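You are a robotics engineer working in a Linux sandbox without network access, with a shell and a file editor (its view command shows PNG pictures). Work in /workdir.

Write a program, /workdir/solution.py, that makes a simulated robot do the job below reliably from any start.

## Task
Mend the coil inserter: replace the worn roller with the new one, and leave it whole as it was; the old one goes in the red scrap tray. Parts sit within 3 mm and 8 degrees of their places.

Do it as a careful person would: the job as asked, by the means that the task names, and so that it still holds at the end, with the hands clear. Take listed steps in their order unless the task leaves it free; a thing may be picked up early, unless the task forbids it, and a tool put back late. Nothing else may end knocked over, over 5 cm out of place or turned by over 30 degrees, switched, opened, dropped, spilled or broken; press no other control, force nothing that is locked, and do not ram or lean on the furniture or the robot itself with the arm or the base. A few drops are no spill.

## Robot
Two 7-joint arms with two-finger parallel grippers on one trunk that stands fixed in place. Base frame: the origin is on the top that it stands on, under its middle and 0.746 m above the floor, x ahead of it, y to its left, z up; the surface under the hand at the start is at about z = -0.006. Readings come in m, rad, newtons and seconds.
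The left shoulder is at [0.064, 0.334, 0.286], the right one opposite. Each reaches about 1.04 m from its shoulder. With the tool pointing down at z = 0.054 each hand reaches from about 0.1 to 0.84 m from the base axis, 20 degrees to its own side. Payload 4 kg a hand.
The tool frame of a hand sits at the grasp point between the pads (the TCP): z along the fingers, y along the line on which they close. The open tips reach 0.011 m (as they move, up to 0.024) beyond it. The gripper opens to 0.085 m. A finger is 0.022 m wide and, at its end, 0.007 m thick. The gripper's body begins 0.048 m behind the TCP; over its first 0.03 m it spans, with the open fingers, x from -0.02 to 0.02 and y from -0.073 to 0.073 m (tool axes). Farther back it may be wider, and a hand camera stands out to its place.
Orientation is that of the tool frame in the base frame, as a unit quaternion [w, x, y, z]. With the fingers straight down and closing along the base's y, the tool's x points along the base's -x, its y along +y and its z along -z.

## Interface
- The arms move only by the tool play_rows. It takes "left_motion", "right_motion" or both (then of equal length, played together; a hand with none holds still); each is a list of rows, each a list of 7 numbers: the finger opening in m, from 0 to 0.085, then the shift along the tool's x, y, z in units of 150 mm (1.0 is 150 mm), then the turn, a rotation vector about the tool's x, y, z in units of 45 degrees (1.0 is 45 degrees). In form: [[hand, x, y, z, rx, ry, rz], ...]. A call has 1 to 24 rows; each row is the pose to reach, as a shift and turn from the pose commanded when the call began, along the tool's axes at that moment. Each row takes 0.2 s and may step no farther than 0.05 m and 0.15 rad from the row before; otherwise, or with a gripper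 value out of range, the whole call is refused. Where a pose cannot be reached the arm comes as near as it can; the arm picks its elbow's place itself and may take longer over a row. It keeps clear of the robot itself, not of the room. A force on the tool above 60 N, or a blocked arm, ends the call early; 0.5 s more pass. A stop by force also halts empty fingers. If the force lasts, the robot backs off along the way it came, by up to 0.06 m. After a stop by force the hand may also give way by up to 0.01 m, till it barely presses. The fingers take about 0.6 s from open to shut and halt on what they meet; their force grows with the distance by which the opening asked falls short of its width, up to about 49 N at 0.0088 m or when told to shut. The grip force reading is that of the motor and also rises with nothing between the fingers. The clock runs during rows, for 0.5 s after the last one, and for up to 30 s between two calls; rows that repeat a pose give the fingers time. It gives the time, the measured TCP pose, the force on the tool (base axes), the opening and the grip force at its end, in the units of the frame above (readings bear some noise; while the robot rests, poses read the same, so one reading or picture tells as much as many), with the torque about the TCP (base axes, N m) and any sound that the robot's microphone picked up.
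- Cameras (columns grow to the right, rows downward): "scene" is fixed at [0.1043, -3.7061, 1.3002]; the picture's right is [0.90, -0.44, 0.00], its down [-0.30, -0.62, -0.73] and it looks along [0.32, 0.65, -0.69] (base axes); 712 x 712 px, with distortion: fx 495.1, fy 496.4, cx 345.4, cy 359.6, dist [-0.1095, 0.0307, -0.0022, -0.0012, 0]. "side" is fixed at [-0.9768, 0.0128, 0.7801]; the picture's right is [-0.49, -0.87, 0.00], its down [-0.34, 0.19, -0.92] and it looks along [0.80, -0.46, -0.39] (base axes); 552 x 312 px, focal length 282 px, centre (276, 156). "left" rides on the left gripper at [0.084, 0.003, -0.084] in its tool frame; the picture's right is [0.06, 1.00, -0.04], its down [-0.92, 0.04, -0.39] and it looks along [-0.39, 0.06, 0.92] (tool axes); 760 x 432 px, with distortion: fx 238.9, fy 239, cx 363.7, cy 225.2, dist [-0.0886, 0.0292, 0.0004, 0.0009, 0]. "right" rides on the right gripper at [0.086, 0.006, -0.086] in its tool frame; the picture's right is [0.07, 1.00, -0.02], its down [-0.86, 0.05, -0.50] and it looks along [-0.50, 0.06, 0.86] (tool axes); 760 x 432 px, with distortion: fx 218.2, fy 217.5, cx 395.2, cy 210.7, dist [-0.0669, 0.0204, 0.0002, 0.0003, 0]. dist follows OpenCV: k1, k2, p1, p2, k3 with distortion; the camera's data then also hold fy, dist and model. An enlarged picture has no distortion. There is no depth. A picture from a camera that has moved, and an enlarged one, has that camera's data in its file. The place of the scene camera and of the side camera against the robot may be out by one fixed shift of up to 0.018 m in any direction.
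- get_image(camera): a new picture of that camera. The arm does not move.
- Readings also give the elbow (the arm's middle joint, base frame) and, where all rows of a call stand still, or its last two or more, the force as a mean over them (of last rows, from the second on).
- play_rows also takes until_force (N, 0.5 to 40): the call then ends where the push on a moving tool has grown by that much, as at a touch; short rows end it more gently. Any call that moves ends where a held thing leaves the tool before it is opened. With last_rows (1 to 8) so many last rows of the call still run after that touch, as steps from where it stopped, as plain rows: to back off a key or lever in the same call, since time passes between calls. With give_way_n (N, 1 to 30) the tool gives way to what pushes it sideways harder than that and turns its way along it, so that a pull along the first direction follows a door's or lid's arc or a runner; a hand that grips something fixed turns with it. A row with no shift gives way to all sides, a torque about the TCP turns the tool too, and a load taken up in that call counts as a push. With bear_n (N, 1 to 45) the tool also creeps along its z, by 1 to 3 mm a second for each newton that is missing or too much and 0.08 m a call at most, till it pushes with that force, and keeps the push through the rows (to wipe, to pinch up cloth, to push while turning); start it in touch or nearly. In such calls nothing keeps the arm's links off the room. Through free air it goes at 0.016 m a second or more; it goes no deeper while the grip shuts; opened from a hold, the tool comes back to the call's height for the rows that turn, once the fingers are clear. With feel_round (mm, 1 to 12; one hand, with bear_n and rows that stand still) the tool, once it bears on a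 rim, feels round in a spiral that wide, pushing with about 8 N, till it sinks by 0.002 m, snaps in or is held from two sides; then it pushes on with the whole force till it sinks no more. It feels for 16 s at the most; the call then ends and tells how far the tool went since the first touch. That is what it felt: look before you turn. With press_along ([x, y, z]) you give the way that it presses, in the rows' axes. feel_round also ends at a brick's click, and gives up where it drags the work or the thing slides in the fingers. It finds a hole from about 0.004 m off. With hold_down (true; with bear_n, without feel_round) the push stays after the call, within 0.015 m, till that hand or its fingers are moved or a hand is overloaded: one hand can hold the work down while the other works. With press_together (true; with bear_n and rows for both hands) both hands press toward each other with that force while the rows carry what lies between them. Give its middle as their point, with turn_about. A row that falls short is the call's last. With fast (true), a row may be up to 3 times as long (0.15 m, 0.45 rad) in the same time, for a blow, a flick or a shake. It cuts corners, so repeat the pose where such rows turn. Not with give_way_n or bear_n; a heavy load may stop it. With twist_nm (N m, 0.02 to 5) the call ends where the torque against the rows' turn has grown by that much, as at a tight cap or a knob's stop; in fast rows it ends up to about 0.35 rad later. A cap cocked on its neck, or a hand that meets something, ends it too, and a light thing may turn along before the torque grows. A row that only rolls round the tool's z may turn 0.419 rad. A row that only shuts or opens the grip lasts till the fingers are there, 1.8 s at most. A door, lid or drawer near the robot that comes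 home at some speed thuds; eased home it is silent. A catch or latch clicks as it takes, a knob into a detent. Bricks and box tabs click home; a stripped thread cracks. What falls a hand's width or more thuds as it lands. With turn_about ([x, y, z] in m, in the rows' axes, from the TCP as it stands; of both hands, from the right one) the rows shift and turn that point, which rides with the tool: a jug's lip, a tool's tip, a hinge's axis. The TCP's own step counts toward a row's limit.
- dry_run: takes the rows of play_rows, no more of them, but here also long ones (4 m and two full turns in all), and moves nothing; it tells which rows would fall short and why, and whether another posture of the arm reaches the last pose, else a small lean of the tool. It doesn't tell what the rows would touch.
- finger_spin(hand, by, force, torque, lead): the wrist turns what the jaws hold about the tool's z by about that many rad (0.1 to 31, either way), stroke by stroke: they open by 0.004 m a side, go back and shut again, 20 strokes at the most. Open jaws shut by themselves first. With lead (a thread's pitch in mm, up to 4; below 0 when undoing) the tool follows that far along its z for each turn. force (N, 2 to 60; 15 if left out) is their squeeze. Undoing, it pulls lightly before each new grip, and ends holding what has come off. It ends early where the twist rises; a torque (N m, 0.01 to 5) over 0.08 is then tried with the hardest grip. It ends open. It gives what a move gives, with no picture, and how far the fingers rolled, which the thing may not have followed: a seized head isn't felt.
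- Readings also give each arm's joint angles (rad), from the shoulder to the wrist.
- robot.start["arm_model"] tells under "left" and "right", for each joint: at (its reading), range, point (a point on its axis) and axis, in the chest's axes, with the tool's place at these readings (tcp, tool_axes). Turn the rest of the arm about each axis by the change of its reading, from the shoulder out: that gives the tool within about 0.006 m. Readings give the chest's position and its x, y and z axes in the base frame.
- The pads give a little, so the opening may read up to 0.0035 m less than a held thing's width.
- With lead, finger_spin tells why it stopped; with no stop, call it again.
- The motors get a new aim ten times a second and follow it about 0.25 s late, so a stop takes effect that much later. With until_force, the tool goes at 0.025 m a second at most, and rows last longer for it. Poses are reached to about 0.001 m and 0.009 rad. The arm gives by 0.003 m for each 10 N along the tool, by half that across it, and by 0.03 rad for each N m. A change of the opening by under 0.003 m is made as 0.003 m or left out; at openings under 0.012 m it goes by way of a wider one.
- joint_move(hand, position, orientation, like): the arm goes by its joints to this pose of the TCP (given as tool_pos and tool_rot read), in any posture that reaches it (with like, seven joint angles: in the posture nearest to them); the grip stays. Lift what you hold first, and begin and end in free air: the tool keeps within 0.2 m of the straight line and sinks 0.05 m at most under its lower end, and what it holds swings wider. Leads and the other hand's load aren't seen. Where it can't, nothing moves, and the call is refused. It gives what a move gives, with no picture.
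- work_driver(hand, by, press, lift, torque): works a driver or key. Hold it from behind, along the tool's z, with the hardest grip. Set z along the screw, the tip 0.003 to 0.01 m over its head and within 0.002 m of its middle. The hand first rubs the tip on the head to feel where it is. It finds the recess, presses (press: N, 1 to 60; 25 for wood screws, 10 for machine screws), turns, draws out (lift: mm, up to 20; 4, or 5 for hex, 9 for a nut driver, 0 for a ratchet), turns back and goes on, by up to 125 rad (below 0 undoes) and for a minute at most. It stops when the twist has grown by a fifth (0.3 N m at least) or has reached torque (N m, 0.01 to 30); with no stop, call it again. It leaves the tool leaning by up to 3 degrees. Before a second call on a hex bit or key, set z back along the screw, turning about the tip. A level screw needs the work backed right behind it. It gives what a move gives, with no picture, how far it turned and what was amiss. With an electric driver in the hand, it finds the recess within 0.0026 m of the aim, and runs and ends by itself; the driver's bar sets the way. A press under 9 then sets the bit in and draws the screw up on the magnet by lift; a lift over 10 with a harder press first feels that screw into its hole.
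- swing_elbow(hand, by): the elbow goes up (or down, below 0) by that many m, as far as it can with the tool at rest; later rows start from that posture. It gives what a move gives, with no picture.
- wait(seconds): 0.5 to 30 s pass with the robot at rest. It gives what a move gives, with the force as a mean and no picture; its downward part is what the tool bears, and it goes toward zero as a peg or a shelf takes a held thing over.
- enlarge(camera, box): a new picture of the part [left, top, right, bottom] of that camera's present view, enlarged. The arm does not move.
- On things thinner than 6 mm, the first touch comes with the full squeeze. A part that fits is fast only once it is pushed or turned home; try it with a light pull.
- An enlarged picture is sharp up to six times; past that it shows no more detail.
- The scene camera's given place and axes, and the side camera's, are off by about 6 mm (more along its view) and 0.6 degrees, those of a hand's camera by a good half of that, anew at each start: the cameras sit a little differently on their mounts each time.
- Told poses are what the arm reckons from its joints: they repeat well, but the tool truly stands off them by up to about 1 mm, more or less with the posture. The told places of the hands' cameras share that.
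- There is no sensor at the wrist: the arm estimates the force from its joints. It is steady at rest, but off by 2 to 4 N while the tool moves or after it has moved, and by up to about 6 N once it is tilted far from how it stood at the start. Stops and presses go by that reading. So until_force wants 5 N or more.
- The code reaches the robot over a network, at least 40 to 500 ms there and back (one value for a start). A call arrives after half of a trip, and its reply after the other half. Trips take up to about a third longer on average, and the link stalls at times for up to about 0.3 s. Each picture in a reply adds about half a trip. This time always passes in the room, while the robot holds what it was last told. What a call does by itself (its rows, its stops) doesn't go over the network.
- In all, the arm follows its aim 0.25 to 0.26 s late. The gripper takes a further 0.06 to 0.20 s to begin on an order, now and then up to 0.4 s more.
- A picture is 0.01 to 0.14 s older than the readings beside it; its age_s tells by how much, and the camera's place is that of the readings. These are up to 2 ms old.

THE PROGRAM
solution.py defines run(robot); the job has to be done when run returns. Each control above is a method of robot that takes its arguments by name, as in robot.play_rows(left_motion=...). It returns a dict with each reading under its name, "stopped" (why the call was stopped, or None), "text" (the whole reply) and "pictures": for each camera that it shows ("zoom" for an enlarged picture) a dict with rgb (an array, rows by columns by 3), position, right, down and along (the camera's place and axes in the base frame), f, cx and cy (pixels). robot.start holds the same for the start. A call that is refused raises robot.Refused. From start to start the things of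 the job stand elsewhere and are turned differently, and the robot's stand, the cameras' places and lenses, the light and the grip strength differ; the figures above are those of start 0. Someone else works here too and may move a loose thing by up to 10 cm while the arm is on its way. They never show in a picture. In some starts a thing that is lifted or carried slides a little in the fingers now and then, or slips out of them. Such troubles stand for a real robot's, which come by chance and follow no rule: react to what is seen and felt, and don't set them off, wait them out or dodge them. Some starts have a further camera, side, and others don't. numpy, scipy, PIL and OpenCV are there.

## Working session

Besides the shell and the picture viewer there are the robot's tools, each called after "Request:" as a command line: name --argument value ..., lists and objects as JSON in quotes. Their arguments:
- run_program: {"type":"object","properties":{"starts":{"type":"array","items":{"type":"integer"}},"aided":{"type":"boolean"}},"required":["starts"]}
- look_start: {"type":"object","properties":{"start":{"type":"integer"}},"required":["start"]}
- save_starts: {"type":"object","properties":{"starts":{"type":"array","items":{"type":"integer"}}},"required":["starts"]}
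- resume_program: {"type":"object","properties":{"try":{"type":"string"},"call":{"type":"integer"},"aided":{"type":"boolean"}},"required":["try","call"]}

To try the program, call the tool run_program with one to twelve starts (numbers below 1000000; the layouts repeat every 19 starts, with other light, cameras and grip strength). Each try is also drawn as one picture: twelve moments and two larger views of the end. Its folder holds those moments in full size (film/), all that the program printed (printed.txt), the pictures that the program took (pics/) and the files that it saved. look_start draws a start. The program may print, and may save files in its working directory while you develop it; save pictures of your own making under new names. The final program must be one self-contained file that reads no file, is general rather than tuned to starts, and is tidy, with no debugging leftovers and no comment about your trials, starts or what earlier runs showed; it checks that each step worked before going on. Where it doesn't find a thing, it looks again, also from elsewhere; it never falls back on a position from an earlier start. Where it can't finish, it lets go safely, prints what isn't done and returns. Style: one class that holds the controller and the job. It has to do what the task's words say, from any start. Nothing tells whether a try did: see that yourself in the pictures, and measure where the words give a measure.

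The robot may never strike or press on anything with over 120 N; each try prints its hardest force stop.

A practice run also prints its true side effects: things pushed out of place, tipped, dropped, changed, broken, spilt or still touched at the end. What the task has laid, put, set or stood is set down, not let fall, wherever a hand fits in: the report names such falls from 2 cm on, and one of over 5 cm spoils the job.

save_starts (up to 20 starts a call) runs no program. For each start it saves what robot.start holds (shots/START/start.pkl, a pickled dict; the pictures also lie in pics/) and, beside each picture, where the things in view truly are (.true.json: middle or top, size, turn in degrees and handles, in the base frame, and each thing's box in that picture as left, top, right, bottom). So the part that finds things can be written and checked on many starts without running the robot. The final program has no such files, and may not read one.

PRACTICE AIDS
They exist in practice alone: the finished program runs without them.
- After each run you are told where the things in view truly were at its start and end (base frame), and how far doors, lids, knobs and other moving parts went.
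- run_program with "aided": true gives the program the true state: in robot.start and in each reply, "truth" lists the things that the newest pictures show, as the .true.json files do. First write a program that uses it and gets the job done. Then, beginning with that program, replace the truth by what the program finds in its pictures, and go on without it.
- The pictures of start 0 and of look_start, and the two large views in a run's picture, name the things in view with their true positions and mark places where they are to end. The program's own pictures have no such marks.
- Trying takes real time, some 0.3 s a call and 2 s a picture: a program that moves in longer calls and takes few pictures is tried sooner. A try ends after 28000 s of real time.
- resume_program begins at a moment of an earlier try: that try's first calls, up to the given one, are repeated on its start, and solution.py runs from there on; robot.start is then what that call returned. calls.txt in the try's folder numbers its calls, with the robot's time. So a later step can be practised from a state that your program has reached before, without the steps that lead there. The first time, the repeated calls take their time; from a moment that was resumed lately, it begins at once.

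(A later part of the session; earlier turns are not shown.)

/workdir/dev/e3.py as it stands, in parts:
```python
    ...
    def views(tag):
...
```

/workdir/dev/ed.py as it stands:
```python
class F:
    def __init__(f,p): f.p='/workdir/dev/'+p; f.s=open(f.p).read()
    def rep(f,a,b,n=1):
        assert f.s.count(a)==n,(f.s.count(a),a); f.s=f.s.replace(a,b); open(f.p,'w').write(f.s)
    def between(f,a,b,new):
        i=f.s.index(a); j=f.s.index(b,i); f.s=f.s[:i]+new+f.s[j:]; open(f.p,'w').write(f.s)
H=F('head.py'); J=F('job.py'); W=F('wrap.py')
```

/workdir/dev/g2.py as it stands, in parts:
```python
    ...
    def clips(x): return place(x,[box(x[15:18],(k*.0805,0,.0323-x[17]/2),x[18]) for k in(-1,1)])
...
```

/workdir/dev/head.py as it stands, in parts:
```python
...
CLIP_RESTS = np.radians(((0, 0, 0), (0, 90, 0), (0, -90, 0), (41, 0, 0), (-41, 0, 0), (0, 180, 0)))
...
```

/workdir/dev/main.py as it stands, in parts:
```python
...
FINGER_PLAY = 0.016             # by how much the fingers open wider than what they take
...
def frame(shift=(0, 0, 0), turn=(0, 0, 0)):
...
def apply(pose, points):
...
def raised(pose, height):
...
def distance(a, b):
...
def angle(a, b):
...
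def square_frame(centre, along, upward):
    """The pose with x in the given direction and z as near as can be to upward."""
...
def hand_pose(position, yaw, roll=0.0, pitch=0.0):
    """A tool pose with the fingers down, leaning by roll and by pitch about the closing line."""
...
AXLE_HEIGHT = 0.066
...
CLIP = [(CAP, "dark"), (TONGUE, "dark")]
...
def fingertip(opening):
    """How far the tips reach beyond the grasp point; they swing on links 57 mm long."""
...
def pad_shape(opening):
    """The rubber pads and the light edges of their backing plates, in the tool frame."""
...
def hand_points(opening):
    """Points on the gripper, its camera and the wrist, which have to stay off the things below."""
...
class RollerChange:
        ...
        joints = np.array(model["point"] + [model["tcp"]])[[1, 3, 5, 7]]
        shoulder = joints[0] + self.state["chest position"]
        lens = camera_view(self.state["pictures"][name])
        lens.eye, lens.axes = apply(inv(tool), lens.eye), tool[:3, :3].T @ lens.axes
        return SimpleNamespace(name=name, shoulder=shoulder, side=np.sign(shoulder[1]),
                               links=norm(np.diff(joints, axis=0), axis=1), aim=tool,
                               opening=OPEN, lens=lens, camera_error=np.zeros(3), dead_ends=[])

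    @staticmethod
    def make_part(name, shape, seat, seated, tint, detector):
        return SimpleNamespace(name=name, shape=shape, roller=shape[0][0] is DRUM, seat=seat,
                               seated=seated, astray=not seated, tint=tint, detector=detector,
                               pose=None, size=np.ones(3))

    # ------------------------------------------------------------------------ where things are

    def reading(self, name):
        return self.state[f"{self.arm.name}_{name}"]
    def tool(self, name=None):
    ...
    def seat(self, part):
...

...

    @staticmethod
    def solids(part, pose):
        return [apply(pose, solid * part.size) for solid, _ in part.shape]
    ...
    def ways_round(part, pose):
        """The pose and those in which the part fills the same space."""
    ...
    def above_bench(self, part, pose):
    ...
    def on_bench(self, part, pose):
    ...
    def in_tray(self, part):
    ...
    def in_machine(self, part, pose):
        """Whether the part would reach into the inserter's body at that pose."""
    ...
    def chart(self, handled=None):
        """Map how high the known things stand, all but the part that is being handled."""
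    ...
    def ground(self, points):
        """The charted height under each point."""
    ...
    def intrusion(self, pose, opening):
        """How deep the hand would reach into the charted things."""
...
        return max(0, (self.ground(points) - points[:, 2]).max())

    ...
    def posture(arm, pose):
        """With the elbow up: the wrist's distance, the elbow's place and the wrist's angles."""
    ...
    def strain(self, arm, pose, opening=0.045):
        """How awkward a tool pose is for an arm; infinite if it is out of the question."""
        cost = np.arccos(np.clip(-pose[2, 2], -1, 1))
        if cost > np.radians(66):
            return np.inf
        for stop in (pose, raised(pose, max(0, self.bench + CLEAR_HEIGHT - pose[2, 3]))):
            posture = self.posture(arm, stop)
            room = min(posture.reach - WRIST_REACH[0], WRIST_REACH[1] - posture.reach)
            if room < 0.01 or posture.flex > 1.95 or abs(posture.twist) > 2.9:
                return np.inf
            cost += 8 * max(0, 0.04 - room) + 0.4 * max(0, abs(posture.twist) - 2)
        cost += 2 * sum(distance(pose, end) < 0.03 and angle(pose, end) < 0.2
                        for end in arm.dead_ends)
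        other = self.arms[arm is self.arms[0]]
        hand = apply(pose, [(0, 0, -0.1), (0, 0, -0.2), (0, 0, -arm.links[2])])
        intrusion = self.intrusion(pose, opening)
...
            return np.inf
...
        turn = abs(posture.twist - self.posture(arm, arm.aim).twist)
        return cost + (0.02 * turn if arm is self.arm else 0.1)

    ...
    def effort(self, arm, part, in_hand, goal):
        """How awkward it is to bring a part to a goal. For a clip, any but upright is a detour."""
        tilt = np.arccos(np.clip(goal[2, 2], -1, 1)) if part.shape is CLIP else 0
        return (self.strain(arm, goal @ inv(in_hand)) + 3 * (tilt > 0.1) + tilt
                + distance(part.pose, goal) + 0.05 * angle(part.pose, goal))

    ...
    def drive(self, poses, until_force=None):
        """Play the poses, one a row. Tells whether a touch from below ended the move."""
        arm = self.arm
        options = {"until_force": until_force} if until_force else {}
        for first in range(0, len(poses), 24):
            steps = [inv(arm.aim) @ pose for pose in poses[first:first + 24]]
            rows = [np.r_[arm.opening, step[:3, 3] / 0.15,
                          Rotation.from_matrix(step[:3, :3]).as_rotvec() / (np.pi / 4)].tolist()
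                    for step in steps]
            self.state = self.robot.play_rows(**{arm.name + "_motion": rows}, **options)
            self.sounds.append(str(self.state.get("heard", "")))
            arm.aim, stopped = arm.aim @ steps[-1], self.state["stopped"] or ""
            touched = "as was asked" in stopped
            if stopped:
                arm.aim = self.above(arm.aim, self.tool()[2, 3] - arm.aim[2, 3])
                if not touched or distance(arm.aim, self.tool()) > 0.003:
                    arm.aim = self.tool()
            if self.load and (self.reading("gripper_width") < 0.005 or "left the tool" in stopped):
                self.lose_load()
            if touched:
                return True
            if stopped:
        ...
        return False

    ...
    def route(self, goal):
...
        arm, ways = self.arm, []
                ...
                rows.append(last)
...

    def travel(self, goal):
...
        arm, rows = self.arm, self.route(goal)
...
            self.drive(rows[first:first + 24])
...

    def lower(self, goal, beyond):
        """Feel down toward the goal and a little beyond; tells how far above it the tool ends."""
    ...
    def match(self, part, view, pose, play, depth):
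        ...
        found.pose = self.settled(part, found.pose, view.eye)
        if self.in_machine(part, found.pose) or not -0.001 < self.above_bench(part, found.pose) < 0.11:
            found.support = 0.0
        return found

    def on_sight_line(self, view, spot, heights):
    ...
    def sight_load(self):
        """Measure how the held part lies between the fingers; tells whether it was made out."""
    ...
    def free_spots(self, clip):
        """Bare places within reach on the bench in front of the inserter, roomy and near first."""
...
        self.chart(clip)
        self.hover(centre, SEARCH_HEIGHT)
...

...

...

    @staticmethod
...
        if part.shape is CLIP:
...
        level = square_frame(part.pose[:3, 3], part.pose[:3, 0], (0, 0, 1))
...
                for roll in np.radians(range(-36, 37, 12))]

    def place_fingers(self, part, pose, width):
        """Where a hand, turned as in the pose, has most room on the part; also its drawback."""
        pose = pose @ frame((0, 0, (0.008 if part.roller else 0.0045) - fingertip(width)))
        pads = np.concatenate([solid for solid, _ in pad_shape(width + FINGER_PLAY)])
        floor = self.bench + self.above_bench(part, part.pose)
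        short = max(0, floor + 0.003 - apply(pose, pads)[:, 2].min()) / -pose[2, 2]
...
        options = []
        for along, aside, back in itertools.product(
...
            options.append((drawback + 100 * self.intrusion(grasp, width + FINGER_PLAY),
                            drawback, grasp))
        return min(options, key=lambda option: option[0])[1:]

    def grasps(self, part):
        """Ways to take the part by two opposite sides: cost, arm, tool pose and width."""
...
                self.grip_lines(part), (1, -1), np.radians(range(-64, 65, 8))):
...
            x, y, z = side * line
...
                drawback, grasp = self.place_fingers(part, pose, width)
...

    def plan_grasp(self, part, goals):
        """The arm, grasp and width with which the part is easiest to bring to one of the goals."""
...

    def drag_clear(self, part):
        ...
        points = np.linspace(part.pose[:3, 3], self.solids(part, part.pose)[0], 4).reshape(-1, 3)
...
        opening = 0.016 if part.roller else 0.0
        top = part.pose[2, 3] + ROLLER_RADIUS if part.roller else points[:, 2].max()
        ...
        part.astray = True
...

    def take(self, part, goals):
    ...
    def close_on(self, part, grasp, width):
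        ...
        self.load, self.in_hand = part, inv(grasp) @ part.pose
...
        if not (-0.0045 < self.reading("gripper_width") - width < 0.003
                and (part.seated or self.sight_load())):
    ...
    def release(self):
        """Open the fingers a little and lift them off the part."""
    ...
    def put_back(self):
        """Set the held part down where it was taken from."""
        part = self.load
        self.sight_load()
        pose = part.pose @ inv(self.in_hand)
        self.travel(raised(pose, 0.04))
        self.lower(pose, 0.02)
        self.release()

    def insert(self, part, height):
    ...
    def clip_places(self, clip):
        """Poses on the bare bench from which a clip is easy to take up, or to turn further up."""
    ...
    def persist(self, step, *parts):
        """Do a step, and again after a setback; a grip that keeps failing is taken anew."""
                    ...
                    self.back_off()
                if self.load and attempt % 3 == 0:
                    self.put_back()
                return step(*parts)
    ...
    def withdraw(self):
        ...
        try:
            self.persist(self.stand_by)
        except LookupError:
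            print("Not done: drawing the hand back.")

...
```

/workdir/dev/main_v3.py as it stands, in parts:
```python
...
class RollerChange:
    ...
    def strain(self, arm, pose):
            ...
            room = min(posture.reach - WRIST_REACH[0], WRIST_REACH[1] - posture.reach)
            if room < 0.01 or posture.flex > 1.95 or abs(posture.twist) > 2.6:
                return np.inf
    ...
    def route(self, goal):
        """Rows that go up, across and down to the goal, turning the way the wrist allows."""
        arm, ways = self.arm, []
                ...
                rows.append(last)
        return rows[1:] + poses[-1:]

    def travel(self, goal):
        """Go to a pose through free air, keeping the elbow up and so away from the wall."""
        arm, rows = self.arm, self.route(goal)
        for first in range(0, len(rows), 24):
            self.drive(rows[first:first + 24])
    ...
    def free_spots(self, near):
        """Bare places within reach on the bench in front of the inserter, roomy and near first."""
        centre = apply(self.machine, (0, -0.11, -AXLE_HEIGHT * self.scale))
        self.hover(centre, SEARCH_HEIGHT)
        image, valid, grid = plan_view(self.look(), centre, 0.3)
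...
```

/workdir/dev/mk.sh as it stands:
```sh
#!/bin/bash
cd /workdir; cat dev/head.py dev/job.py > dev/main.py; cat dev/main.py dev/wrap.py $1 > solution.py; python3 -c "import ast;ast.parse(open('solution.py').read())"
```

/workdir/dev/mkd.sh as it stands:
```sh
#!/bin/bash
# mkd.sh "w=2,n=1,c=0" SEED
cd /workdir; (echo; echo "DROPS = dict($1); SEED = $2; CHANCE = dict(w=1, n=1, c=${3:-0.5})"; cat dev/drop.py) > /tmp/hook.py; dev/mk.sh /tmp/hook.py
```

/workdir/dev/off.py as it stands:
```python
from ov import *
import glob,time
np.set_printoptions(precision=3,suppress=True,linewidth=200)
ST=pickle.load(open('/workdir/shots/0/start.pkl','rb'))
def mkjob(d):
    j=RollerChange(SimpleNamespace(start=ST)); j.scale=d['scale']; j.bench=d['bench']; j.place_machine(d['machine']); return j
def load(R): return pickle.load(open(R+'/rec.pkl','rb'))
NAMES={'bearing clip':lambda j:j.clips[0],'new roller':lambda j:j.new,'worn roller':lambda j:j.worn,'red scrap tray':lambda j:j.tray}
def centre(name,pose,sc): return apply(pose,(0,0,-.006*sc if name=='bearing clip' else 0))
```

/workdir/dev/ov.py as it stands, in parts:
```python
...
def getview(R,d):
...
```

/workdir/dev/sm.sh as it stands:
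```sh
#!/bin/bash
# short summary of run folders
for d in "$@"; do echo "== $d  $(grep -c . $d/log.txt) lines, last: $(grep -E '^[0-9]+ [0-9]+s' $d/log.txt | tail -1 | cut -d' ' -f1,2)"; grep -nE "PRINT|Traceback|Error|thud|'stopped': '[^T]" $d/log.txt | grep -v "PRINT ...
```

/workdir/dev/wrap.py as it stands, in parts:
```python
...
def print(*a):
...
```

```bash
cd /workdir/dev; cat > /tmp/e.py <<'E'
from ed import *
J.rep("abs(posture.twist) > 2.6:", "abs(posture.twist) > 2.9:")
J.rep('''        intrusion = self.intrusion(pose, opening)
        if intrusion > 0.004 or norm((hand - other.shoulder)[:, :2], axis=1).min() < 0.14:
            return np.inf
        cost += 100 * intrusion
''','''        intrusion = self.intrusion(pose, opening)
        room = norm((hand - other.shoulder)[:, :2], axis=1).min()
        if intrusion > 0.004 or room < 0.14:
            return np.inf
        cost += 100 * intrusion + 10 * max(0, 0.2 - room)
''')
J.rep('''                arm.aim = self.tool()
                arm.dead_ends.append(goal)
                raise''','''                arm.aim = self.tool()
                arm.dead_ends.append(goal)
                passed = np.argmin([distance(arm.aim, row) + angle(arm.aim, row) / 4 for row in rows])
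                self.drive(rows[passed::-1])
                raise''')
J.rep('''        return rows[1:] + poses[-1:]
''','''        return rows + poses[-1:]
''')
J.rep('''        """Rows that go up, across and down to the goal, turning the way the wrist allows."""''','''        """Poses from here up, across and down to the goal, turning the way the wrist allows."""''')
J.rep('''        """Go to a pose through free air, keeping the elbow up and so away from the wall."""
        arm, rows = self.arm, self.route(goal)
        for first in range(0, len(rows), 24):''','''        """Go to a pose through free air with the elbow up; if the arm can't, it comes back."""
        arm, rows = self.arm, self.route(goal)
        for first in range(1, len(rows), 24):''')
J.between("    def grip_lines(", "    def plan_grasp(", '''    def span(self, part, pose, line):
        """The middle of the part along a line, and its width there."""
        solids = self.solids(part, pose)
        along = (np.concatenate(solids[:1] if part.roller else solids) - pose[:3, 3]) @ line
        return pose[:3, 3] + line * (along.min() + along.max()) / 2, np.ptp(along)

    @staticmethod
    def grip_lines(part):
        """The lines on which the fingers can close on the part, each with its drawback."""
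        if part.shape is CLIP:
            return zip(part.pose[:3, :3].T, (0.6, 0, 1))
        level = square_frame(part.pose[:3, 3], part.pose[:3, 0], (0, 0, 1))
        return [((level @ frame(turn=(roll, 0, 0)))[:3, 1], 0)
                for roll in np.radians(range(-36, 37, 12))]

    def place_fingers(self, part, pose, width):
        """Where a hand, turned as in the pose, has most room on the part; also its drawback."""
        pose = pose @ frame((0, 0, (0.008 if part.roller else 0.0045) - fingertip(width)))
        pads = np.concatenate([solid for solid, _ in pad_shape(width + FINGER_PLAY)])
        floor = self.bench + self.above_bench(part, part.pose)
        short = max(0, floor + 0.003 - apply(pose, pads)[:, 2].min()) / -pose[2, 2]
        stride = 0.02 * part.pose[:3, 0] if part.roller else 0.003 * pose[:3, 0]
        options = []
        for along, aside, back in itertools.product(
                range(-2, 3), (0, -0.005, 0.005), (0, 0.004) if part.roller else (0,)):
            grasp = frame(along * stride) @ pose @ frame((0, aside, -max(short, back)))
            drawback = 0.12 * abs(along) + 30 * abs(aside) + 50 * back
            options.append((drawback + 100 * self.intrusion(grasp, width + FINGER_PLAY),
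                            drawback, grasp))
        return min(options, key=lambda option: option[0])[1:]

    def grasps(self, part):
        """Ways to take the part by two opposite sides: cost, arm, tool pose and width."""
        for (line, cost), side, pitch in itertools.product(
                self.grip_lines(part), (1, -1), np.radians(range(-64, 65, 8))):
            middle, width = self.span(part, part.pose, line)
            x, y, z = side * line
            pose = hand_pose(middle, np.arctan2(-x, y), np.arctan2(z, np.hypot(x, y)), pitch)
            slant = abs(pose[:3, 2] @ part.pose[:3, 0]) if part.roller else 0
            if pose[2, 2] < -0.4 and slant < 0.43:
                drawback, grasp = self.place_fingers(part, pose, width)
                for arm in self.arms:
                    strain = self.strain(arm, grasp, width + FINGER_PLAY)
                    yield cost + drawback + strain, arm, grasp, width

''')
J.rep("        points = apply(pose, hand_points(opening))","        points = apply(pose, hand_points(round(opening, 3)))")
J.rep('''        self.in_hand[1, 3] = 0
''','''        self.in_hand[1, 3] -= self.span(part, self.in_hand, np.array((0, 1, 0)))[0][1]
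''')
J.between("        shifts = [0.025 * np.array((np.cos(way)", "        opening = 0.016 if part.roller", '''        ways = [np.array((np.cos(way), np.sin(way), 0)) for way in np.arange(16) * np.pi / 8]
        shift = (self.work_area() - part.pose[:3, 3]) * (0.1, 0.1, 0)
        shift -= sum(way * self.ground(points + 0.03 * way).mean() for way in ways)
''')
J.rep('''        self.drive([frame(shift * k / 6) @ self.arm.aim for k in range(1, 7)])
''','''        pressed = raised(self.arm.aim, -0.002)
        self.drive([frame(0.004 * k * shift / norm(shift)) @ pressed for k in range(8)])
''')
J.rep('''        centre = apply(self.machine, (0, -0.11, -AXLE_HEIGHT * self.scale))
''','''        centre = self.work_area()
''')
J.rep('''    @staticmethod
    def solids(part, pose):''','''    def work_area(self):
        """The middle of the bench in front of the inserter."""
        return apply(self.machine, (0, -0.11, -AXLE_HEIGHT * self.scale))

    @staticmethod
    def solids(part, pose):''')
E
PYTHONPATH=. python3 /tmp/e.py; sed -i 's/rows = self.route(goal); k/rows = self.route(goal)[1:]; k/' drop.py; ./mk.sh; python3 u1.py | tail -36 | head -20; ls ../runs | tr '\n' ' '
```

```text
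1.42 right [173.  -0.   8.] up inf all 4.82 intr 0.05994289082037081
1.43 right [173.  -0. -24.] up inf all 5.08 intr 0.05994289082037079
1.45 right [-7.  0.  8.] up inf all 4.85 intr 0.0599428908203708
1.52 left [173.  -0. -24.] up inf all 5.17 intr 0.05994289082037079
1.53 right [ -7.   0. -16.] up inf all 4.95 intr 0.05994289082037081
1.55 left [-97.   0.  24.] up inf all 5.51 intr 0.187438152217158
1.66 left [-7.  0. 16.] up inf all 5.11 intr 0.05994289082037081
1.75 right [-7.  0. 16.] up inf all 5.10 intr 0.05994289082037081
1.81 left [173.  -0.  16.] up inf all 5.03 intr 0.05994289082037081
1.88 left [-7.  0. 24.] up inf all 5.25 intr 0.059942890820370825
2.00 right [-7.  0. 24.] up inf all 5.41 intr 0.059942890820370825
2.08 left [-7.  0. 32.] up inf all 5.61 intr 0.059942890820370784
2.21 right [-7.  0. 32.] up inf all 5.74 intr 0.059942890820370784
2.29 right [173.  -0.  16.] up inf all 5.06 intr 0.05994289082037081
2.53 left [-7.  0. 40.] up inf all 5.79 intr 0.05994289082037077
[[ 0.643 -0.766  0.    -0.006]
 [ 0.     0.     1.     0.006]
 [-0.766 -0.643  0.     0.023]
 [ 0.     0.     0.     1.   ]]
[ 0.202 -0.03   0.014] [33. 90.  0.] reach 0.42 flex 1.43 twist 1.26 intr 0.113 other 0.49
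002_start1 003_start1 005_start1 006_start15 006_start2 006_start38 006_start5 006_start8 007_start1 008_start1 008_start3 008_start4 008_start6 009_start0 009_start10 009_start11 009_start12 009_start3 009_start4 009_start7 009_start9 010_start0 010_start10 010_start13 010_start3 011_start14 011_start16 011_start17 011_start18 011_start2 011_start5 012_start5 013_start14 013_start16 013_start17 013_start18 013_start2 013_start5 014_start19 014_start20 014_start21 014_start22 014_start23 014_start24 <sys>:0: UserWarning: Gimbal lock detected. Setting third angle to zero since it is not possible to uniquely determine all angles.
```

```bash
cd /workdir/dev; cat > u2.py <<'E'
from off import *
import collections,warnings; warnings.simplefilter('ignore')
def scenes():
    seen=set()
    for R in sorted(glob.glob('/workdir/runs/0*'))[::-1]:
        L=int(R.split('start')[1])%19
        if L in seen: continue
        try: rec,views=load(R)
        except Exception: continue
        ds=[d for d in views.values() if 'free_spots' in d['where'] and 'tool' in d]
        if not ds: continue
        d=ds[0]; j=mkjob(d)
        for nm in('new roller','red scrap tray'):
            r=[r for r in rec if r['name']==nm and 'find_loose' in r['where']]
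            if not r: break
            n=r[-1]['views'][-1]['n']; r=max((x for x in r if x['views'][-1]['n']==n),key=lambda x:x['res']['support'])
            p=NAMES[nm](j); p.pose=r['res']['pose']; p.size=r['res']['size']; p.astray=False
        else:
            seen.add(L); v=getview(R,d['view']); j.look=lambda *a,v=v,**k:v; j.hover=lambda *a,**k:True
            yield L,j
if __name__=='__main__':
    rng=np.random.default_rng(int(sys.argv[1])); N=int(sys.argv[2]); tot=collections.Counter(); t0=time.time()
    for L,j in scenes():
        c=j.clips[0]; c.seated=False; n=0; out=[]
        while n<N:
            x,y=rng.uniform(-.17,.17),rng.uniform(-.11,.04); k=rng.choice(6,p=[.05,.3,.3,.125,.125,.1])
            pose=j.on_bench(c,j.machine@frame((x,y,0),(0,0,rng.uniform(0,6.3)))@frame(turn=CLIP_RESTS[k]))
            j.chart(c); P=np.concatenate(j.solids(c,pose))
            if (j.ground(P)>j.bench+.001).any(): continue
            n+=1; c.pose=pose; s=''
            for st in range(4):
                if c.pose[2,2]>.99 and not j.in_tray(c):
                    s+='U' if j.plan_grasp(c,j.ways_round(c,j.seat(c))) else 'u!'; break
                goals=j.clip_places(c); pl=j.plan_grasp(c,goals)
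                if pl is None: s+='D!'; break
                arm,g,w=pl; ih=inv(g)@c.pose; s+='xyz'[np.abs(ih[1,:3]).argmax()]
                c.pose=goals[np.argmin([j.effort(arm,c,ih,x) for x in goals])]
            else: s+='!'
            tot[('up','side','side','lean','lean','down')[k],s]+=1
            if '!' in s: out.append('%d:%s(%.0f,%.0f)'%(k,s,x*1e3,y*1e3))
        print(L,*out,flush=True)
    print(sorted(tot.items()),time.time()-t0)
E
timeout 550 python3 u2.py 0 8
```

```text
5 5:xyyy!(39,-52)
4 5:yyyy!(-131,-1) 5:yyyy!(-165,20)
3 5:yyyy!(8,-97) 5:yyyy!(-168,6)
2 5:yyyy!(127,-39)
1 5:yyyy!(117,-46) 5:yyyy!(-47,-61)
0 5:yyyy!(-156,-81)
18 5:yyyy!(67,-81) 5:xyyy!(-142,21)
17 5:yyyy!(-142,-62)
16
14 5:D!(-78,-54)
13 5:yyyy!(-23,-65)
10 2:D!(134,19) 5:yyyy!(-39,-66)
[(('down', 'D!'), 1), (('down', 'xyyy!'), 2), (('down', 'yyyy!'), 12), (('lean', 'xU'), 13), (('lean', 'yU'), 16), (('lean', 'zyU'), 1), (('side', 'D!'), 1), (('side', 'yU'), 21), (('side', 'yyU'), 19), (('side', 'zyU'), 8), (('up', 'U'), 2)] 105.66889548301697
```

```bash
cd /workdir/dev; cat > /tmp/e.py <<'E'
from ed import *
J.rep("3 * (tilt > 0.1) + tilt\n", "3 * (tilt > 0.1) + 2.5 * tilt\n")
J.rep('''        if self.in_machine(part, found.pose) or not -0.001 < self.above_bench(part, found.pose) < 0.11:
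            found.support = 0.0
        return found
''','''        found.support *= self.likelihood(part, found.pose)
        return found

    def likelihood(self, part, pose):
        """How credible it is that a part lies at that pose, from 0 to 1."""
        gap = self.above_bench(part, pose)
        if self.in_machine(part, pose) or not -0.001 < gap < 0.11:
            return 0.0
        if part.seated or part.roller:
            return 1.0
        at_rest = max(frame(turn=rest)[2] @ pose[2] for rest in CLIP_RESTS) > 0.985
        return 0.88 + 0.06 * at_rest + 0.06 * (gap < 0.001)
''')
J.rep('''        try:
            self.persist(self.stand_by)
''','''        try:
            self.persist(self.put_back)
            self.persist(self.stand_by)
''')
J.rep('''        """Set the held part down where it was taken from."""
        part = self.load
        self.sight_load()
        pose = part.pose @ inv(self.in_hand)
        self.travel(raised(pose, 0.04))
        self.lower(pose, 0.02)
        self.release()
''','''        """Set a held part down where it was taken from."""
        if self.load:
            self.sight_load()
            pose = self.load.pose @ inv(self.in_hand)
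            self.travel(raised(pose, 0.04))
            self.lower(pose, 0.02)
            self.release()
''')
J.rep('''                if self.load and attempt % 3 == 0:
''','''                if attempt % 3 == 0:
''')
E
PYTHONPATH=. python3 /tmp/e.py; cd ..; dev/mkd.sh "c=3" 1; cd dev;  timeout 550 python3 u2.py 1 5
```

```text
5
4
3 1:yyyy!(169,-74)
2
1
0
18
17
16
14
13
10 5:yyyy!(-93,-96)
[(('down', 'yyU'), 4), (('down', 'yyyy!'), 1), (('lean', 'xU'), 5), (('lean', 'yU'), 7), (('side', 'yU'), 15), (('side', 'yyU'), 21), (('side', 'yyyy!'), 1), (('side', 'zyU'), 5), (('up', 'U'), 1)] 64.25610065460205
```

Request:
run_program --starts '[19,20,22,23,24]' --aided true

```text
start 19: the program ran to its end; ended at 240 s after 134 calls; force stops 0; side effects: none; picture: runs/015_start19/film.png
truly, at the start (base frame, m): new roller middle [0.176, -0.231, 0.011], turned 147.0 degrees; bearing clip middle [0.248, -0.077, 0.074], turned -57.0 degrees; bearing clip middle [0.335, -0.21, 0.074], turned -57.0 degrees; worn roller middle [0.291, -0.143, 0.055], turned -57.0 degrees; scrap tray top [0.365, -0.34, -0.002], turned -49.0 degrees; roller leaflet middle [0.437, 0.075, 0.119], turned -61.0 degrees; red scrap tray middle [0.365, -0.34, 0.007], turned -49.0 degrees; banded greyboard pack middle [0.752, -0.453, 0.021], turned -67.0 degrees; window handle middle [0.566, 0.186, 0.73], turned to 0.0 degrees (shut 0.0, open 90.0); banded greyboard pack middle [0.751, -0.45, 0.003], turned -64.0 degrees
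truly, at the end (base frame, m): new roller middle [0.176, -0.231, 0.011], turned 147.0 degrees; bearing clip middle [0.053, -0.156, 0.001], turned 95.0 degrees; bearing clip middle [0.335, -0.21, 0.074], turned -57.0 degrees; worn roller middle [0.291, -0.143, 0.055], turned -57.0 degrees; scrap tray top [0.365, -0.34, -0.002], turned -49.0 degrees; disc binding leaflet middle [0.214, 0.452, 0.119], turned -57.0 degrees; roller leaflet middle [0.437, 0.075, 0.119], turned -61.0 degrees; green binding disc middle [0.106, 0.184, 0.012], turned 33.0 degrees; red binding disc middle [0.075, 0.163, 0.012], turned 33.0 degrees; blue binding disc middle [0.044, 0.143, 0.012], turned 33.0 degrees
truly, parts that move: window handle turns from 0 (shut) to 90 (open) degrees: 0 at the start, 0 to 0 on the way, 0 at the end
Stopped: it went wrong too often. Not do pull the first clip; pull the second cli

start 20: the program ran to its end; ended at 454 s after 271 calls; force stops 0; side effects: none; picture: runs/015_start20/film.png
truly, at the start (base frame, m): new roller middle [0.319, 0.153, 0.013], turned 16.0 degrees; bearing clip middle [0.343, -0.039, 0.081], turned -95.0 degrees; bearing clip middle [0.329, -0.208, 0.081], turned -95.0 degrees; worn roller middle [0.336, -0.124, 0.061], turned -95.0 degrees; scrap tray top [0.267, -0.337, -0.001], turned -117.0 degrees; red scrap tray middle [0.267, -0.337, 0.008], turned -117.0 degrees; roller leaflet middle [0.583, -0.225, 0.118], turned -94.0 degrees; banded greyboard pack middle [0.528, -0.635, 0.021], turned -115.0 degrees; banded greyboard pack middle [0.529, -0.632, 0.003], turned -111.0 degrees; green binding disc middle [0.395, 0.248, 0.015], turned -5.0 degrees; red binding disc middle [0.355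, 0.251, 0.015], turned -5.0 degrees; blue binding disc middle [0.316, 0.255, 0.015], turned -5.0 degrees; disc binding leaflet middle [0.641, 0.394, 0.118], turned -95.0 degrees
truly, at the end (base frame, m): new roller middle [0.336, -0.123, 0.061], turned 85.0 degrees; bearing clip middle [0.343, -0.039, 0.081], turned 86.0 degrees; bearing clip middle [0.329, -0.208, 0.081], turned -94.0 degrees; worn roller middle [0.268, -0.339, 0.016], turned -27.0 degrees; scrap tray top [0.267, -0.338, -0.001], turned -117.0 degrees; punched pocket notebook middle [0.361, 0.581, 0.047], turned -5.0 degrees; red scrap tray middle [0.267, -0.338, 0.008], turned -117.0 degrees
The new roller is in, both clips are hom

start 22: the program ran to its end; ended at 527 s after 319 calls; force stops 0; side effects: none; picture: runs/015_start22/film.png
truly, at the start (base frame, m): new roller middle [0.169, -0.001, 0.015], turned -174.0 degrees; bearing clip middle [0.321, -0.022, 0.08], turned -89.0 degrees; bearing clip middle [0.324, -0.184, 0.08], turned -89.0 degrees; worn roller middle [0.322, -0.103, 0.061], turned -89.0 degrees; scrap tray top [0.283, -0.341, 0.002], turned -88.0 degrees; roller leaflet middle [0.585, -0.145, 0.138], turned -88.0 degrees; banded greyboard pack middle [0.523, -0.571, 0.025], turned -97.0 degrees; banded greyboard pack middle [0.523, -0.567, 0.007], turned -94.0 degrees; red scrap tray middle [0.283, -0.341, 0.013], turned -88.0 degrees; green binding disc middle [0.341, 0.273, 0.016], turned 1.0 degrees
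truly, at the end (base frame, m): new roller middle [0.323, -0.104, 0.061], turned -89.0 degrees; bearing clip middle [0.321, -0.022, 0.08], turned -89.0 degrees; bearing clip middle [0.415, -0.237, 0.005], turned -7.0 degrees; worn roller middle [0.281, -0.337, 0.019], turned -178.0 degrees; scrap tray top [0.283, -0.341, 0.002], turned -88.0 degrees; punched pocket notebook middle [0.281, 0.602, 0.047], turned 1.0 degrees; red scrap tray middle [0.283, -0.341, 0.013], turned -88.0 degrees
Stopped: it went wrong too often. Not do refit the second clip

start 23: the program ran to its end; ended at 444 s after 275 calls; force stops 0; side effects: none; picture: runs/015_start23/film.png
truly, at the start (base frame, m): new roller middle [0.241, 0.007, 0.014], turned -99.0 degrees; bearing clip middle [0.328, 0.035, 0.081], turned -80.0 degrees; bearing clip middle [0.358, -0.129, 0.081], turned -80.0 degrees; worn roller middle [0.343, -0.047, 0.061], turned -80.0 degrees; scrap tray top [0.338, -0.303, 0.001], turned -77.0 degrees; roller leaflet middle [0.602, 0.009, 0.137], turned -79.0 degrees; red scrap tray middle [0.338, -0.303, 0.011], turned -77.0 degrees
truly, at the end (base frame, m): new roller middle [0.23, 0.008, 0.014], turned -99.0 degrees; bearing clip middle [0.264, -0.018, 0.004], turned 168.0 degrees; bearing clip middle [0.296, -0.172, 0.01], turned -80.0 degrees; worn roller middle [0.338, -0.303, 0.018], turned -167.0 degrees; scrap tray top [0.338, -0.303, 0.001], turned -77.0 degrees; punched pocket notebook middle [0.187, 0.641, 0.048], turned 10.0 degrees; yellow binding disc middle [0.188, 0.306, 0.016], turned 10.0 degrees; blue binding disc middle [0.227, 0.313, 0.016], turned 10.0 degrees
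Stopped: it went wrong too often. Not do have the first clip ready; have the seco

start 24: the program ran to its end; ended at 402 s after 240 calls; force stops 0; side effects: none; picture: runs/015_start24/film.png
truly, at the start (base frame, m): new roller middle [0.427, 0.1, 0.016], turned 128.0 degrees; bearing clip middle [0.353, -0.042, 0.08], turned -97.0 degrees; bearing clip middle [0.334, -0.198, 0.08], turned -97.0 degrees; worn roller middle [0.343, -0.12, 0.061], turned -97.0 degrees; scrap tray top [0.274, -0.301, 0.003], turned -91.0 degrees; roller leaflet middle [0.588, -0.179, 0.129], turned -98.0 degrees; green binding disc middle [0.421, 0.249, 0.021], turned -7.0 degrees; red binding disc middle [0.378, 0.254, 0.021], turned -7.0 degrees; red scrap tray middle [0.274, -0.301, 0.013], turned -91.0 degrees; blue binding disc middle [0.336, 0.259, 0.021], turned -7.0 degrees; disc binding leaflet middle [0.668, 0.384, 0.129], turned -97.0 degrees; yellow binding disc middle [0.293, 0.264, 0.021], turned -7.0 degrees; banded greyboard pack middle [0.487, -0.589, 0.027], turned -110.0 degrees; banded greyboard pack middle [0.488, -0.586, 0.009], turned -106.0 degrees
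truly, at the end (base frame, m): new roller middle [0.343, -0.12, 0.061], turned -97.0 degrees; bearing clip middle [0.353, -0.042, 0.08], turned -97.0 degrees; bearing clip middle [0.334, -0.198, 0.08], turned -96.0 degrees; worn roller middle [0.274, -0.303, 0.02], turned 179.0 degrees; scrap tray top [0.274, -0.301, 0.003], turned -91.0 degrees; punched pocket notebook middle [0.397, 0.583, 0.056], turned -7.0 degrees
The new roller is in, both clips are hom
```

```bash
cd /workdir; dev/sm.sh runs/015* | cut -c1-110 | uniq -f1 -c| cut -c5-; B=1 W=135 dev/after.sh 015_start19 FORCED 400 | grep -v "^ fit.*fit_part" | head -32
```

```text
  1 == runs/015_start19  275 lines, last: 134 240s
  1 131:PRINT FORCED DROP bearing clip 5 6
  1 133:PRINT Trying again: the bearing clip has slipped out of the fingers
  2 185:PRINT Trying again: the arm fell short of its goal
  1 237:106 179s pull_clip/stand_clip/carry  l [-0.008, -0.1627, 0.0902] [-176    0  -34] F [1 0 1] w 0.0605 g0 j3
  1 238:PRINT FORCED DROP bearing clip 8 36
  1 240:PRINT Trying again: the bearing clip has slipped out of the fingers
  6 247:PRINT Trying again: the arm fell short of its goal
  1 273:PRINT Stopped: it went wrong too often. Not done: pull the first clip; pull the second clip; lay the worn 
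  1 == runs/015_start20  624 lines, last: 271 453s
  1 196:PRINT FORCED DROP bearing clip 0 7
  1 198:PRINT Trying again: the bearing clip has slipped out of the fingers
  1 345:PRINT FORCED DROP bearing clip 14 18
  1 347:PRINT Trying again: the bearing clip has slipped out of the fingers
  1 427:PRINT FORCED DROP bearing clip 12 17
  1 429:PRINT Trying again: the bearing clip has slipped out of the fingers
  1 == runs/015_start22  2127 lines, last: 319 527s
  1 225:PRINT FORCED DROP bearing clip 6 7
  1 227:PRINT Trying again: the bearing clip has slipped out of the fingers
  9 877:PRINT Trying again: the bearing clip is not where it was
  1 2124:PRINT Stopped: it went wrong too often. Not done: refit the second clip
  1 == runs/015_start23  2193 lines, last: 275 444s
  1 67:PRINT FORCED DROP bearing clip 1 9
  1 69:PRINT Trying again: the bearing clip has slipped out of the fingers
  1 694:PRINT Trying again: the bearing clip is not where it was
  1 838:PRINT FORCED DROP bearing clip 3 7
  1 840:PRINT Trying again: the bearing clip has slipped out of the fingers
 10 947:PRINT Trying again: the bearing clip is not where it was
  1 2190:PRINT Stopped: it went wrong too often. Not done: have the first clip ready; have the second clip ready; 
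  1 == runs/015_start24  525 lines, last: 240 401s
  1 70:PRINT FORCED DROP bearing clip 2 6
  1 72:PRINT Trying again: the bearing clip has slipped out of the fingers
  1 148:PRINT FORCED DROP bearing clip 5 12
  1 150:PRINT Trying again: the bearing clip has slipped out of the fingers
  1 200:PRINT FORCED DROP bearing clip 1 5
  1 202:PRINT Trying again: the bearing clip has slipped out of the fingers
  1 424:PRINT Trying again: the fingers missed the bearing clip
43 74s carry l [0.1607, -0.1037, 0.0685] [123 0 0] F [1 0 2] w 0.0605 g0 
PRINT FORCED DROP clip 5 6
44 76s carry l [0.1607, -0.1038, 0.0686] [123 0 0] F [1 0 2] w 0.0 g34 
PRINT Trying again: the clip has slipped out of the fingers
45 78s back_off/rise l [0.1596, -0.1036, 0.1611] [123 0 0] F [0 0 2] w 0.0 g34 
46 79s locate/hover/travel l [0.1606, -0.1029, 0.2259] [120 0 0] F [-1 0 0] w 0.0853 g0 
 TRUTH clip [0.107, -0.135, 0.007] -50.0 180
49 83s locate/hover/travel l [0.1068, -0.1337, 0.226] [90 0 0] F [1 -1 2] w 0.0853 g0 
51 86s clip_places/free_spots/hover/travel l [0.2008, -0.202, 0.2252] [90 0 0] F [-1 1 3] w 0.0853 g0 
53 88s take/travel l [0.1138, -0.1419, 0.1012] [130 0 -32] F [0 -1 1] w 0.0491 g0 
55 89s take/close_on/travel l [0.1148, -0.1424, 0.0559] [130 0 -32] F [0 0 1] w 0.0491 g0 
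56 92s take/close_on/lower l [0.1141, -0.1425, 0.021] [130 0 -32] F [1 1 3] w 0.0491 g0 
57 93s take/close_on/fingers l [0.1142, -0.1425, 0.0211] [130 0 -32] F [1 1 3] w 0.0335 g42 
 INHAND clip [-2. -0. 17.9] -50.0 180
59 95s take/rise l [0.1142, -0.1423, 0.0453] [130 0 -32] F [1 0 -1] w 0.0335 g42 
60 102s carry/travel l [-0.0285, -0.1384, 0.1619] [161 0 43] F [2 -1 3] w 0.0335 g41 {'left hand out of reach, approached as far as the
61 103s carry/travel l [-0.0282, -0.1384, 0.1618] [161 0 43] F [2 -2 4] w 0.0335 g42 
62 106s carry/travel l [0.115, -0.1435, 0.0438] [130 0 -32] F [0 -1 2] w 0.0335 g41 
PRINT Trying again: the arm fell short of its goal
63 108s back_off/rise l [0.1147, -0.143, 0.067] [130 0 -32] F [0 0 -2] w 0.0335 g42 
64 110s clip_places/free_spots/hover/travel l [0.1996, -0.2023, 0.2269] [120 0 0] F [2 0 -2] w 0.0335 g42 
65 114s clip_places/free_spots/hover/travel swing_elbow l [0.1993, -0.2024, 0.2265] [120 0 0] F [0 0 2] w 0.0335 g41 
 INHAND clip [-1.4 -0.4 20.5] -60.0 148
67 119s carry/travel l [-0.0304, -0.1751, 0.0578] [-147 0 -30] F [-1 1 0] w 0.0335 g42 
 INHAND clip [-0.9 -0.1 23.5] 33.0 178
69 120s bring_down/travel l [-0.0282, -0.1746, 0.0534] [-147 0 -30] F [0 0 1] w 0.0335 g42 
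70 123s bring_down/lower l [-0.0289, -0.1745, 0.0266] [-147 0 -30] F [0 0 1] w 0.0335 g42 {'stopped': 'TOUCH'}
71 124s release/fingers l [-0.029, -0.1745, 0.0265] [-147 0 -30] F [0 0 1] w 0.0413 g0 
72 125s release/rise l [-0.0287, -0.1742, 0.0566] [-147 0 -30] F [0 1 -1] w 0.0413 g0 
73 126s release/rise l [-0.0289, -0.1745, 0.1074] [-147 0 -30] F [0 0 0] w 0.0605 g0 
 TRUTH clip [-0.039, -0.181, 0.007] 33.0 180
75 129s clip_places/free_spots/hover/travel l [0.1999, -0.2026, 0.2259] [180 0 0] F [0 2 2] w 0.0853 g0 
```

```bash
cd /workdir; B=18 W=135 dev/after.sh 015_start22 'not where' 16;  echo; B=18 W=135 dev/after.sh 015_start23 'not where' 14 3
```

```text
 fit 725 pic 69 fit_part clip sup 0.43 vis 1.00 [0.298 0.4197 0.0766] 1.8deg ERR [-22.9 438.1 1. ]
180 290s locate/hover/travel l [0.2764, 0.4032, 0.2307] [90 0 0] F [1 1 2] w 0.085 g0 
 fit 735 pic 70 fit_part clip sup 0.79 vis 1.00 [0.2756 0.4053 0.015 ] 8.9deg ERR [-45.2 430.1 -70. ]
182 295s clip_places/free_spots/hover/travel l [0.214, -0.1027, 0.229] [0 0 0] F [1 2 2] w 0.085 g0 
184 301s take/switch_to/stand_by/travel l [0.141, 0.5462, 0.3718] [160 0 0] F [1 0 1] w 0.085 g0 
185 306s take/travel r [0.2492, 0.1699, 0.1647] [-176 -23 0] F [2 2 2] w 0.0499 g0 
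186 308s take/travel r [0.2771, 0.349, 0.1136] [-180 -29 0] F [0 3 1] w 0.0499 g0 
 fit 737 pic 72 fit_part clip sup 0.31 vis 1.00 [0.2853 0.4078 0.0153] 10.7deg ERR [-35.8 432.1 -69.9]
PRINT Trying again: the clip is not where it was
188 311s back_off/rise r [0.2766, 0.3204, 0.1633] [-180 -29 0] F [1 3 -1] w 0.0499 g0 
189 318s locate/hover/switch_to/stand_by/travel r [0.24, -0.4447, 0.3321] [-164 -5 0] F [0 2 1] w 0.0499 g0 
190 319s locate/hover/switch_to/stand_by/travel r [0.1367, -0.5469, 0.3678] [-160 0 0] F [0 3 0] w 0.0499 g0 
191 322s locate/hover/travel l [0.2769, 0.4039, 0.2311] [90 0 0] F [-1 2 1] w 0.085 g0 
 fit 749 pic 74 fit_part clip sup 0.81 vis 1.00 [0.2758 0.4042 0.0187] 12.0deg ERR [-45.3 423.6 -56.2]
 fit 777 pic 75 fit_part clip sup 0.78 vis 1.00 [0.2732 0.4525 0.0728] 4.5deg ERR [-47.8 473.4 -12.9]
 fit 809 pic 76 fit_part clip sup 0.61 vis 1.00 [0.2787 0.5602 0.0734] 3.5deg ERR [-47.1 584.2 -8.9]

 fit 979 pic 73 fit_part clip sup 0.60 vis 1.00 [0.2202 0.5331 0.0298] 9.9deg ERR [-42.2 550.4 20.2]
147 233s locate/hover/travel l [0.1976, 0.5186, 0.2261] [-60 0 1] F [0 -1 -1] w 0.0848 g0 
 fit 980 pic 74 fit_part clip sup 0.82 vis 1.00 [0.1985 0.5183 0.0431] 5.1deg ERR [-66. 536.5 45. ]
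149 238s clip_places/free_spots/hover/travel l [0.2347, -0.0659, 0.2222] [180 0 0] F [-1 -1 -1] w 0.0848 g0 
150 239s clip_places/free_spots/hover/travel l [0.2348, -0.0656, 0.2224] [-180 0 0] F [0 -1 -1] w 0.0848 g0 
151 241s clip_places/free_spots/hover/travel swing_elbow l [0.2347, -0.0656, 0.2224] [-180 0 0] F [0 -1 -1] w 0.0848 g0 
153 246s take/travel l [0.2049, 0.5205, 0.1398] [-170 0 -24] F [1 -2 -1] w 0.052 g0 
 fit 990 pic 76 fit_part clip sup 0.39 vis 1.00 [0.1977 0.5184 0.0443] 4.7deg ERR [-66. 536. 46.2]
PRINT Trying again: the clip is not where it was
155 248s back_off/rise l [0.2055, 0.5197, 0.1617] [-170 0 -24] F [1 -1 -3] w 0.052 g0 
156 249s locate/hover/travel l [0.1991, 0.5184, 0.227] [-150 0 0] F [0 -1 -3] w 0.0848 g0 
 fit 992 pic 78 fit_part clip sup 0.81 vis 1.00 [0.1995 0.5162 0.0475] 8.6deg ERR [-62.6 533.2 49. ]
 fit 1034 pic 79 fit_part clip sup 0.78 vis 1.00 [0.2115 0.4361 0.0354] 1.6deg ERR [-53.3 453.4 25.7]
 fit 1046 pic 80 fit_part clip sup 0.72 vis 1.00 [0.2035 0.4949 0.0477] 6.2deg ERR [-59.4 515.4 48.9]
```

```bash
cd /workdir; B=1 W=125 dev/after.sh 015_start22 'FORCED' 22;  python3 dev/ov.py 4 runs/015_start22 735 p33 runs/015_start23 980 p15; echo;  B=1 W=125 dev/after.sh 015_start23 'FORCED' 500 | grep -E "ERR \[-?[0-9]\.[0-9]? +-?[0-9]{1,2}\.[0-9]? " | head -12
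```

```text
134 217s carry l [0.3251, -0.1826, 0.159] [91 0 -1] F [1 0 0] w 0.0601 g0 
PRINT FORCED DROP clip 6 7
135 218s carry l [0.325, -0.1827, 0.1597] [91 0 -1] F [0 1 0] w 0.0 g33 
PRINT Trying again: the clip has slipped out of the fingers
136 219s back_off/rise l [0.3251, -0.1828, 0.164] [91 0 -1] F [1 1 1] w 0.0 g33 
137 220s locate/hover/travel l [0.3246, -0.1811, 0.2295] [90 0 0] F [2 1 0] w 0.085 g0 
 TRUTH clip [0.415, -0.237, 0.005] -7.0 90
 fit 109 pic 39 fit_part clip sup 0.73 vis 1.00 [0.5585 -0.3286 0.0033] 10.5deg ERR [138.6 -91.5 -4.6]
 fit 138 pic 40 fit_part clip sup 0.82 vis 1.00 [0.5527 -0.1798 0.0034] 10.6deg ERR [133.7 57. -5.7]
 fit 160 pic 41 fit_part clip sup 0.82 vis 1.00 [0.3212 -0.0213 0.0854] 8.1deg ERR [0.2 2.1 -0.2]
 fit 180 pic 42 fit_part clip sup 0.60 vis 1.00 [0.3454 -0.0932 0.0973] 7.9deg ERR [25.9 -74.7 21.6]
 fit 205 pic 43 fit_part clip sup 0.58 vis 1.00 [0.344 -0.1024 0.1131] 1.5deg ERR [21.5 -84.6 36.7]
144 230s locate/hover/travel l [0.4665, -0.0499, 0.2299] [30 0 0] F [0 0 2] w 0.085 g0 
 fit 236 pic 44 fit_part clip sup 0.29 vis 1.00 [0.5335 -0.1942 0.0518] 8.0deg ERR [113.5 42.6 44.1]
146 235s locate/hover/switch_to/stand_by/travel l [0.14, 0.5453, 0.3718] [160 0 0] F [2 0 2] w 0.085 g0 
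147 238s locate/hover/travel r [0.3254, -0.1799, 0.3698] [150 0 0] F [-2 2 0] w 0.085 g0 
 fit 246 pic 46 fit_part clip sup 0.56 vis 1.00 [0.3101 0.014 -0.0138] 5.4deg ERR [-12.7 33.6 -88.9]
 fit 263 pic 47 fit_part clip sup 0.54 vis 1.00 [0.5323 -0.3327 0.002 ] 15.0deg ERR [111.8 -95.7 -1.3]
 fit 291 pic 48 fit_part clip sup 0.67 vis 1.00 [0.5269 -0.1943 -0.0037] 3.0deg ERR [117.2 42.7 -11. ]
 fit 321 pic 49 fit_part clip sup 0.58 vis 1.00 [0.3473 -0.1446 0.0448] 9.0deg ERR [-67.7 90.1 34.5]
 fit 355 pic 50 fit_part clip sup 0.55 vis 1.00 [0.0805 -0.0576 0.1202] 4.5deg ERR [-238.6 -37.8 45.2]
154 247s locate/hover/travel r [0.2446, -0.1019, 0.3696] [180 0 0] F [1 2 0] w 0.085 g0 

 fit 44 pic 16 fit_part clip sup 0.58 vis 1.00 [0.3588 -0.1295 0.0846] 1.7deg ERR [1.5 -3.3 -1.6]
 fit 78 pic 17 fit_part clip sup 0.61 vis 1.00 [0.268 0.0343 0.102 ] 8.9deg ERR [2.9 46.9 99.9]
 fit 166 pic 22 fit_part clip sup 0.92 vis 1.00 [0.3589 -0.1297 0.0879] 6.7deg ERR [0.9 -1.1 1.1]
 fit 431 pic 35 fit_part clip sup 0.75 vis 1.00 [0.3627 -0.1497 0.1017] 4.3deg ERR [-0.2 -20. 17.6]
 fit 593 pic 43 fit_part clip sup 0.80 vis 1.00 [0.3591 -0.1317 0.0868] 15.7deg ERR [1.2 -3.4 -0. ]
 fit 782 pic 56 sight_machine machine sup 0.81 vis 0.43 [0.3434 -0.0455 0.0599] 0.2deg ERR [0.4 1.5 -1.1]
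 fit 802 pic 58 fit_part clip sup 0.53 vis 1.00 [0.2576 -0.0265 0.0164] 8.4deg ERR [-4.1 -6.8 17.6]
 fit 829 pic 59 fit_part clip sup 0.96 vis 1.00 [0.2964 -0.171 0.0143] 6.5deg ERR [0.4 1. -1.6]
 fit 831 pic 60 fit_part clip sup 1.00 vis 1.00 [0.2963 -0.1701 0.0143] 1.2deg ERR [0.4 2. -1.5]
 fit 841 pic 61 sight_machine machine sup 0.98 vis 0.83 [0.3436 -0.0461 0.0606] 0.0deg ERR [0.6 0.9 -0.4]
 fit 842 pic 62 match red scrap tray sup 1.00 vis 0.48 [0.3382 -0.3019 0.0106] 0.2deg size 1.000 1.020 ERR [0.2 1.1 -0.4]
 fit 843 pic 63 fit_part worn sup 0.84 vis 1.00 [0.339 -0.3016 0.0583] 0.1deg ERR [0. 0.4 -0.7] g0.76
```

View /workdir/pics/v1.png

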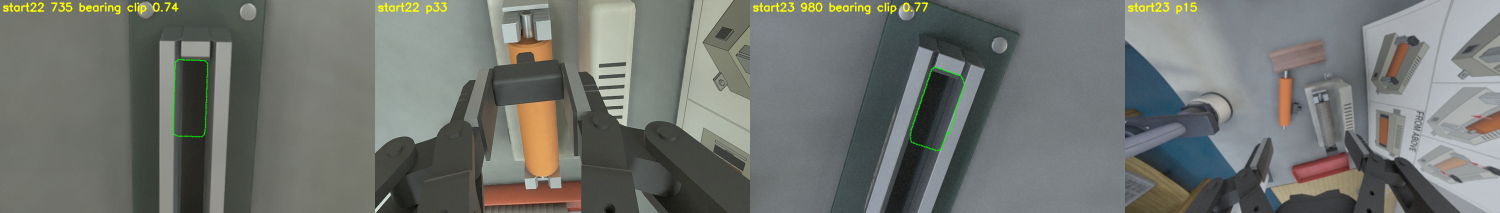

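```bash
cd /workdir; python3 dev/ov.py 3 runs/015_start23 802 78 runs/014_start23 1294 runs/014_start20 373 runs/015_start22 p38 p45
```

```text
(no output)
```

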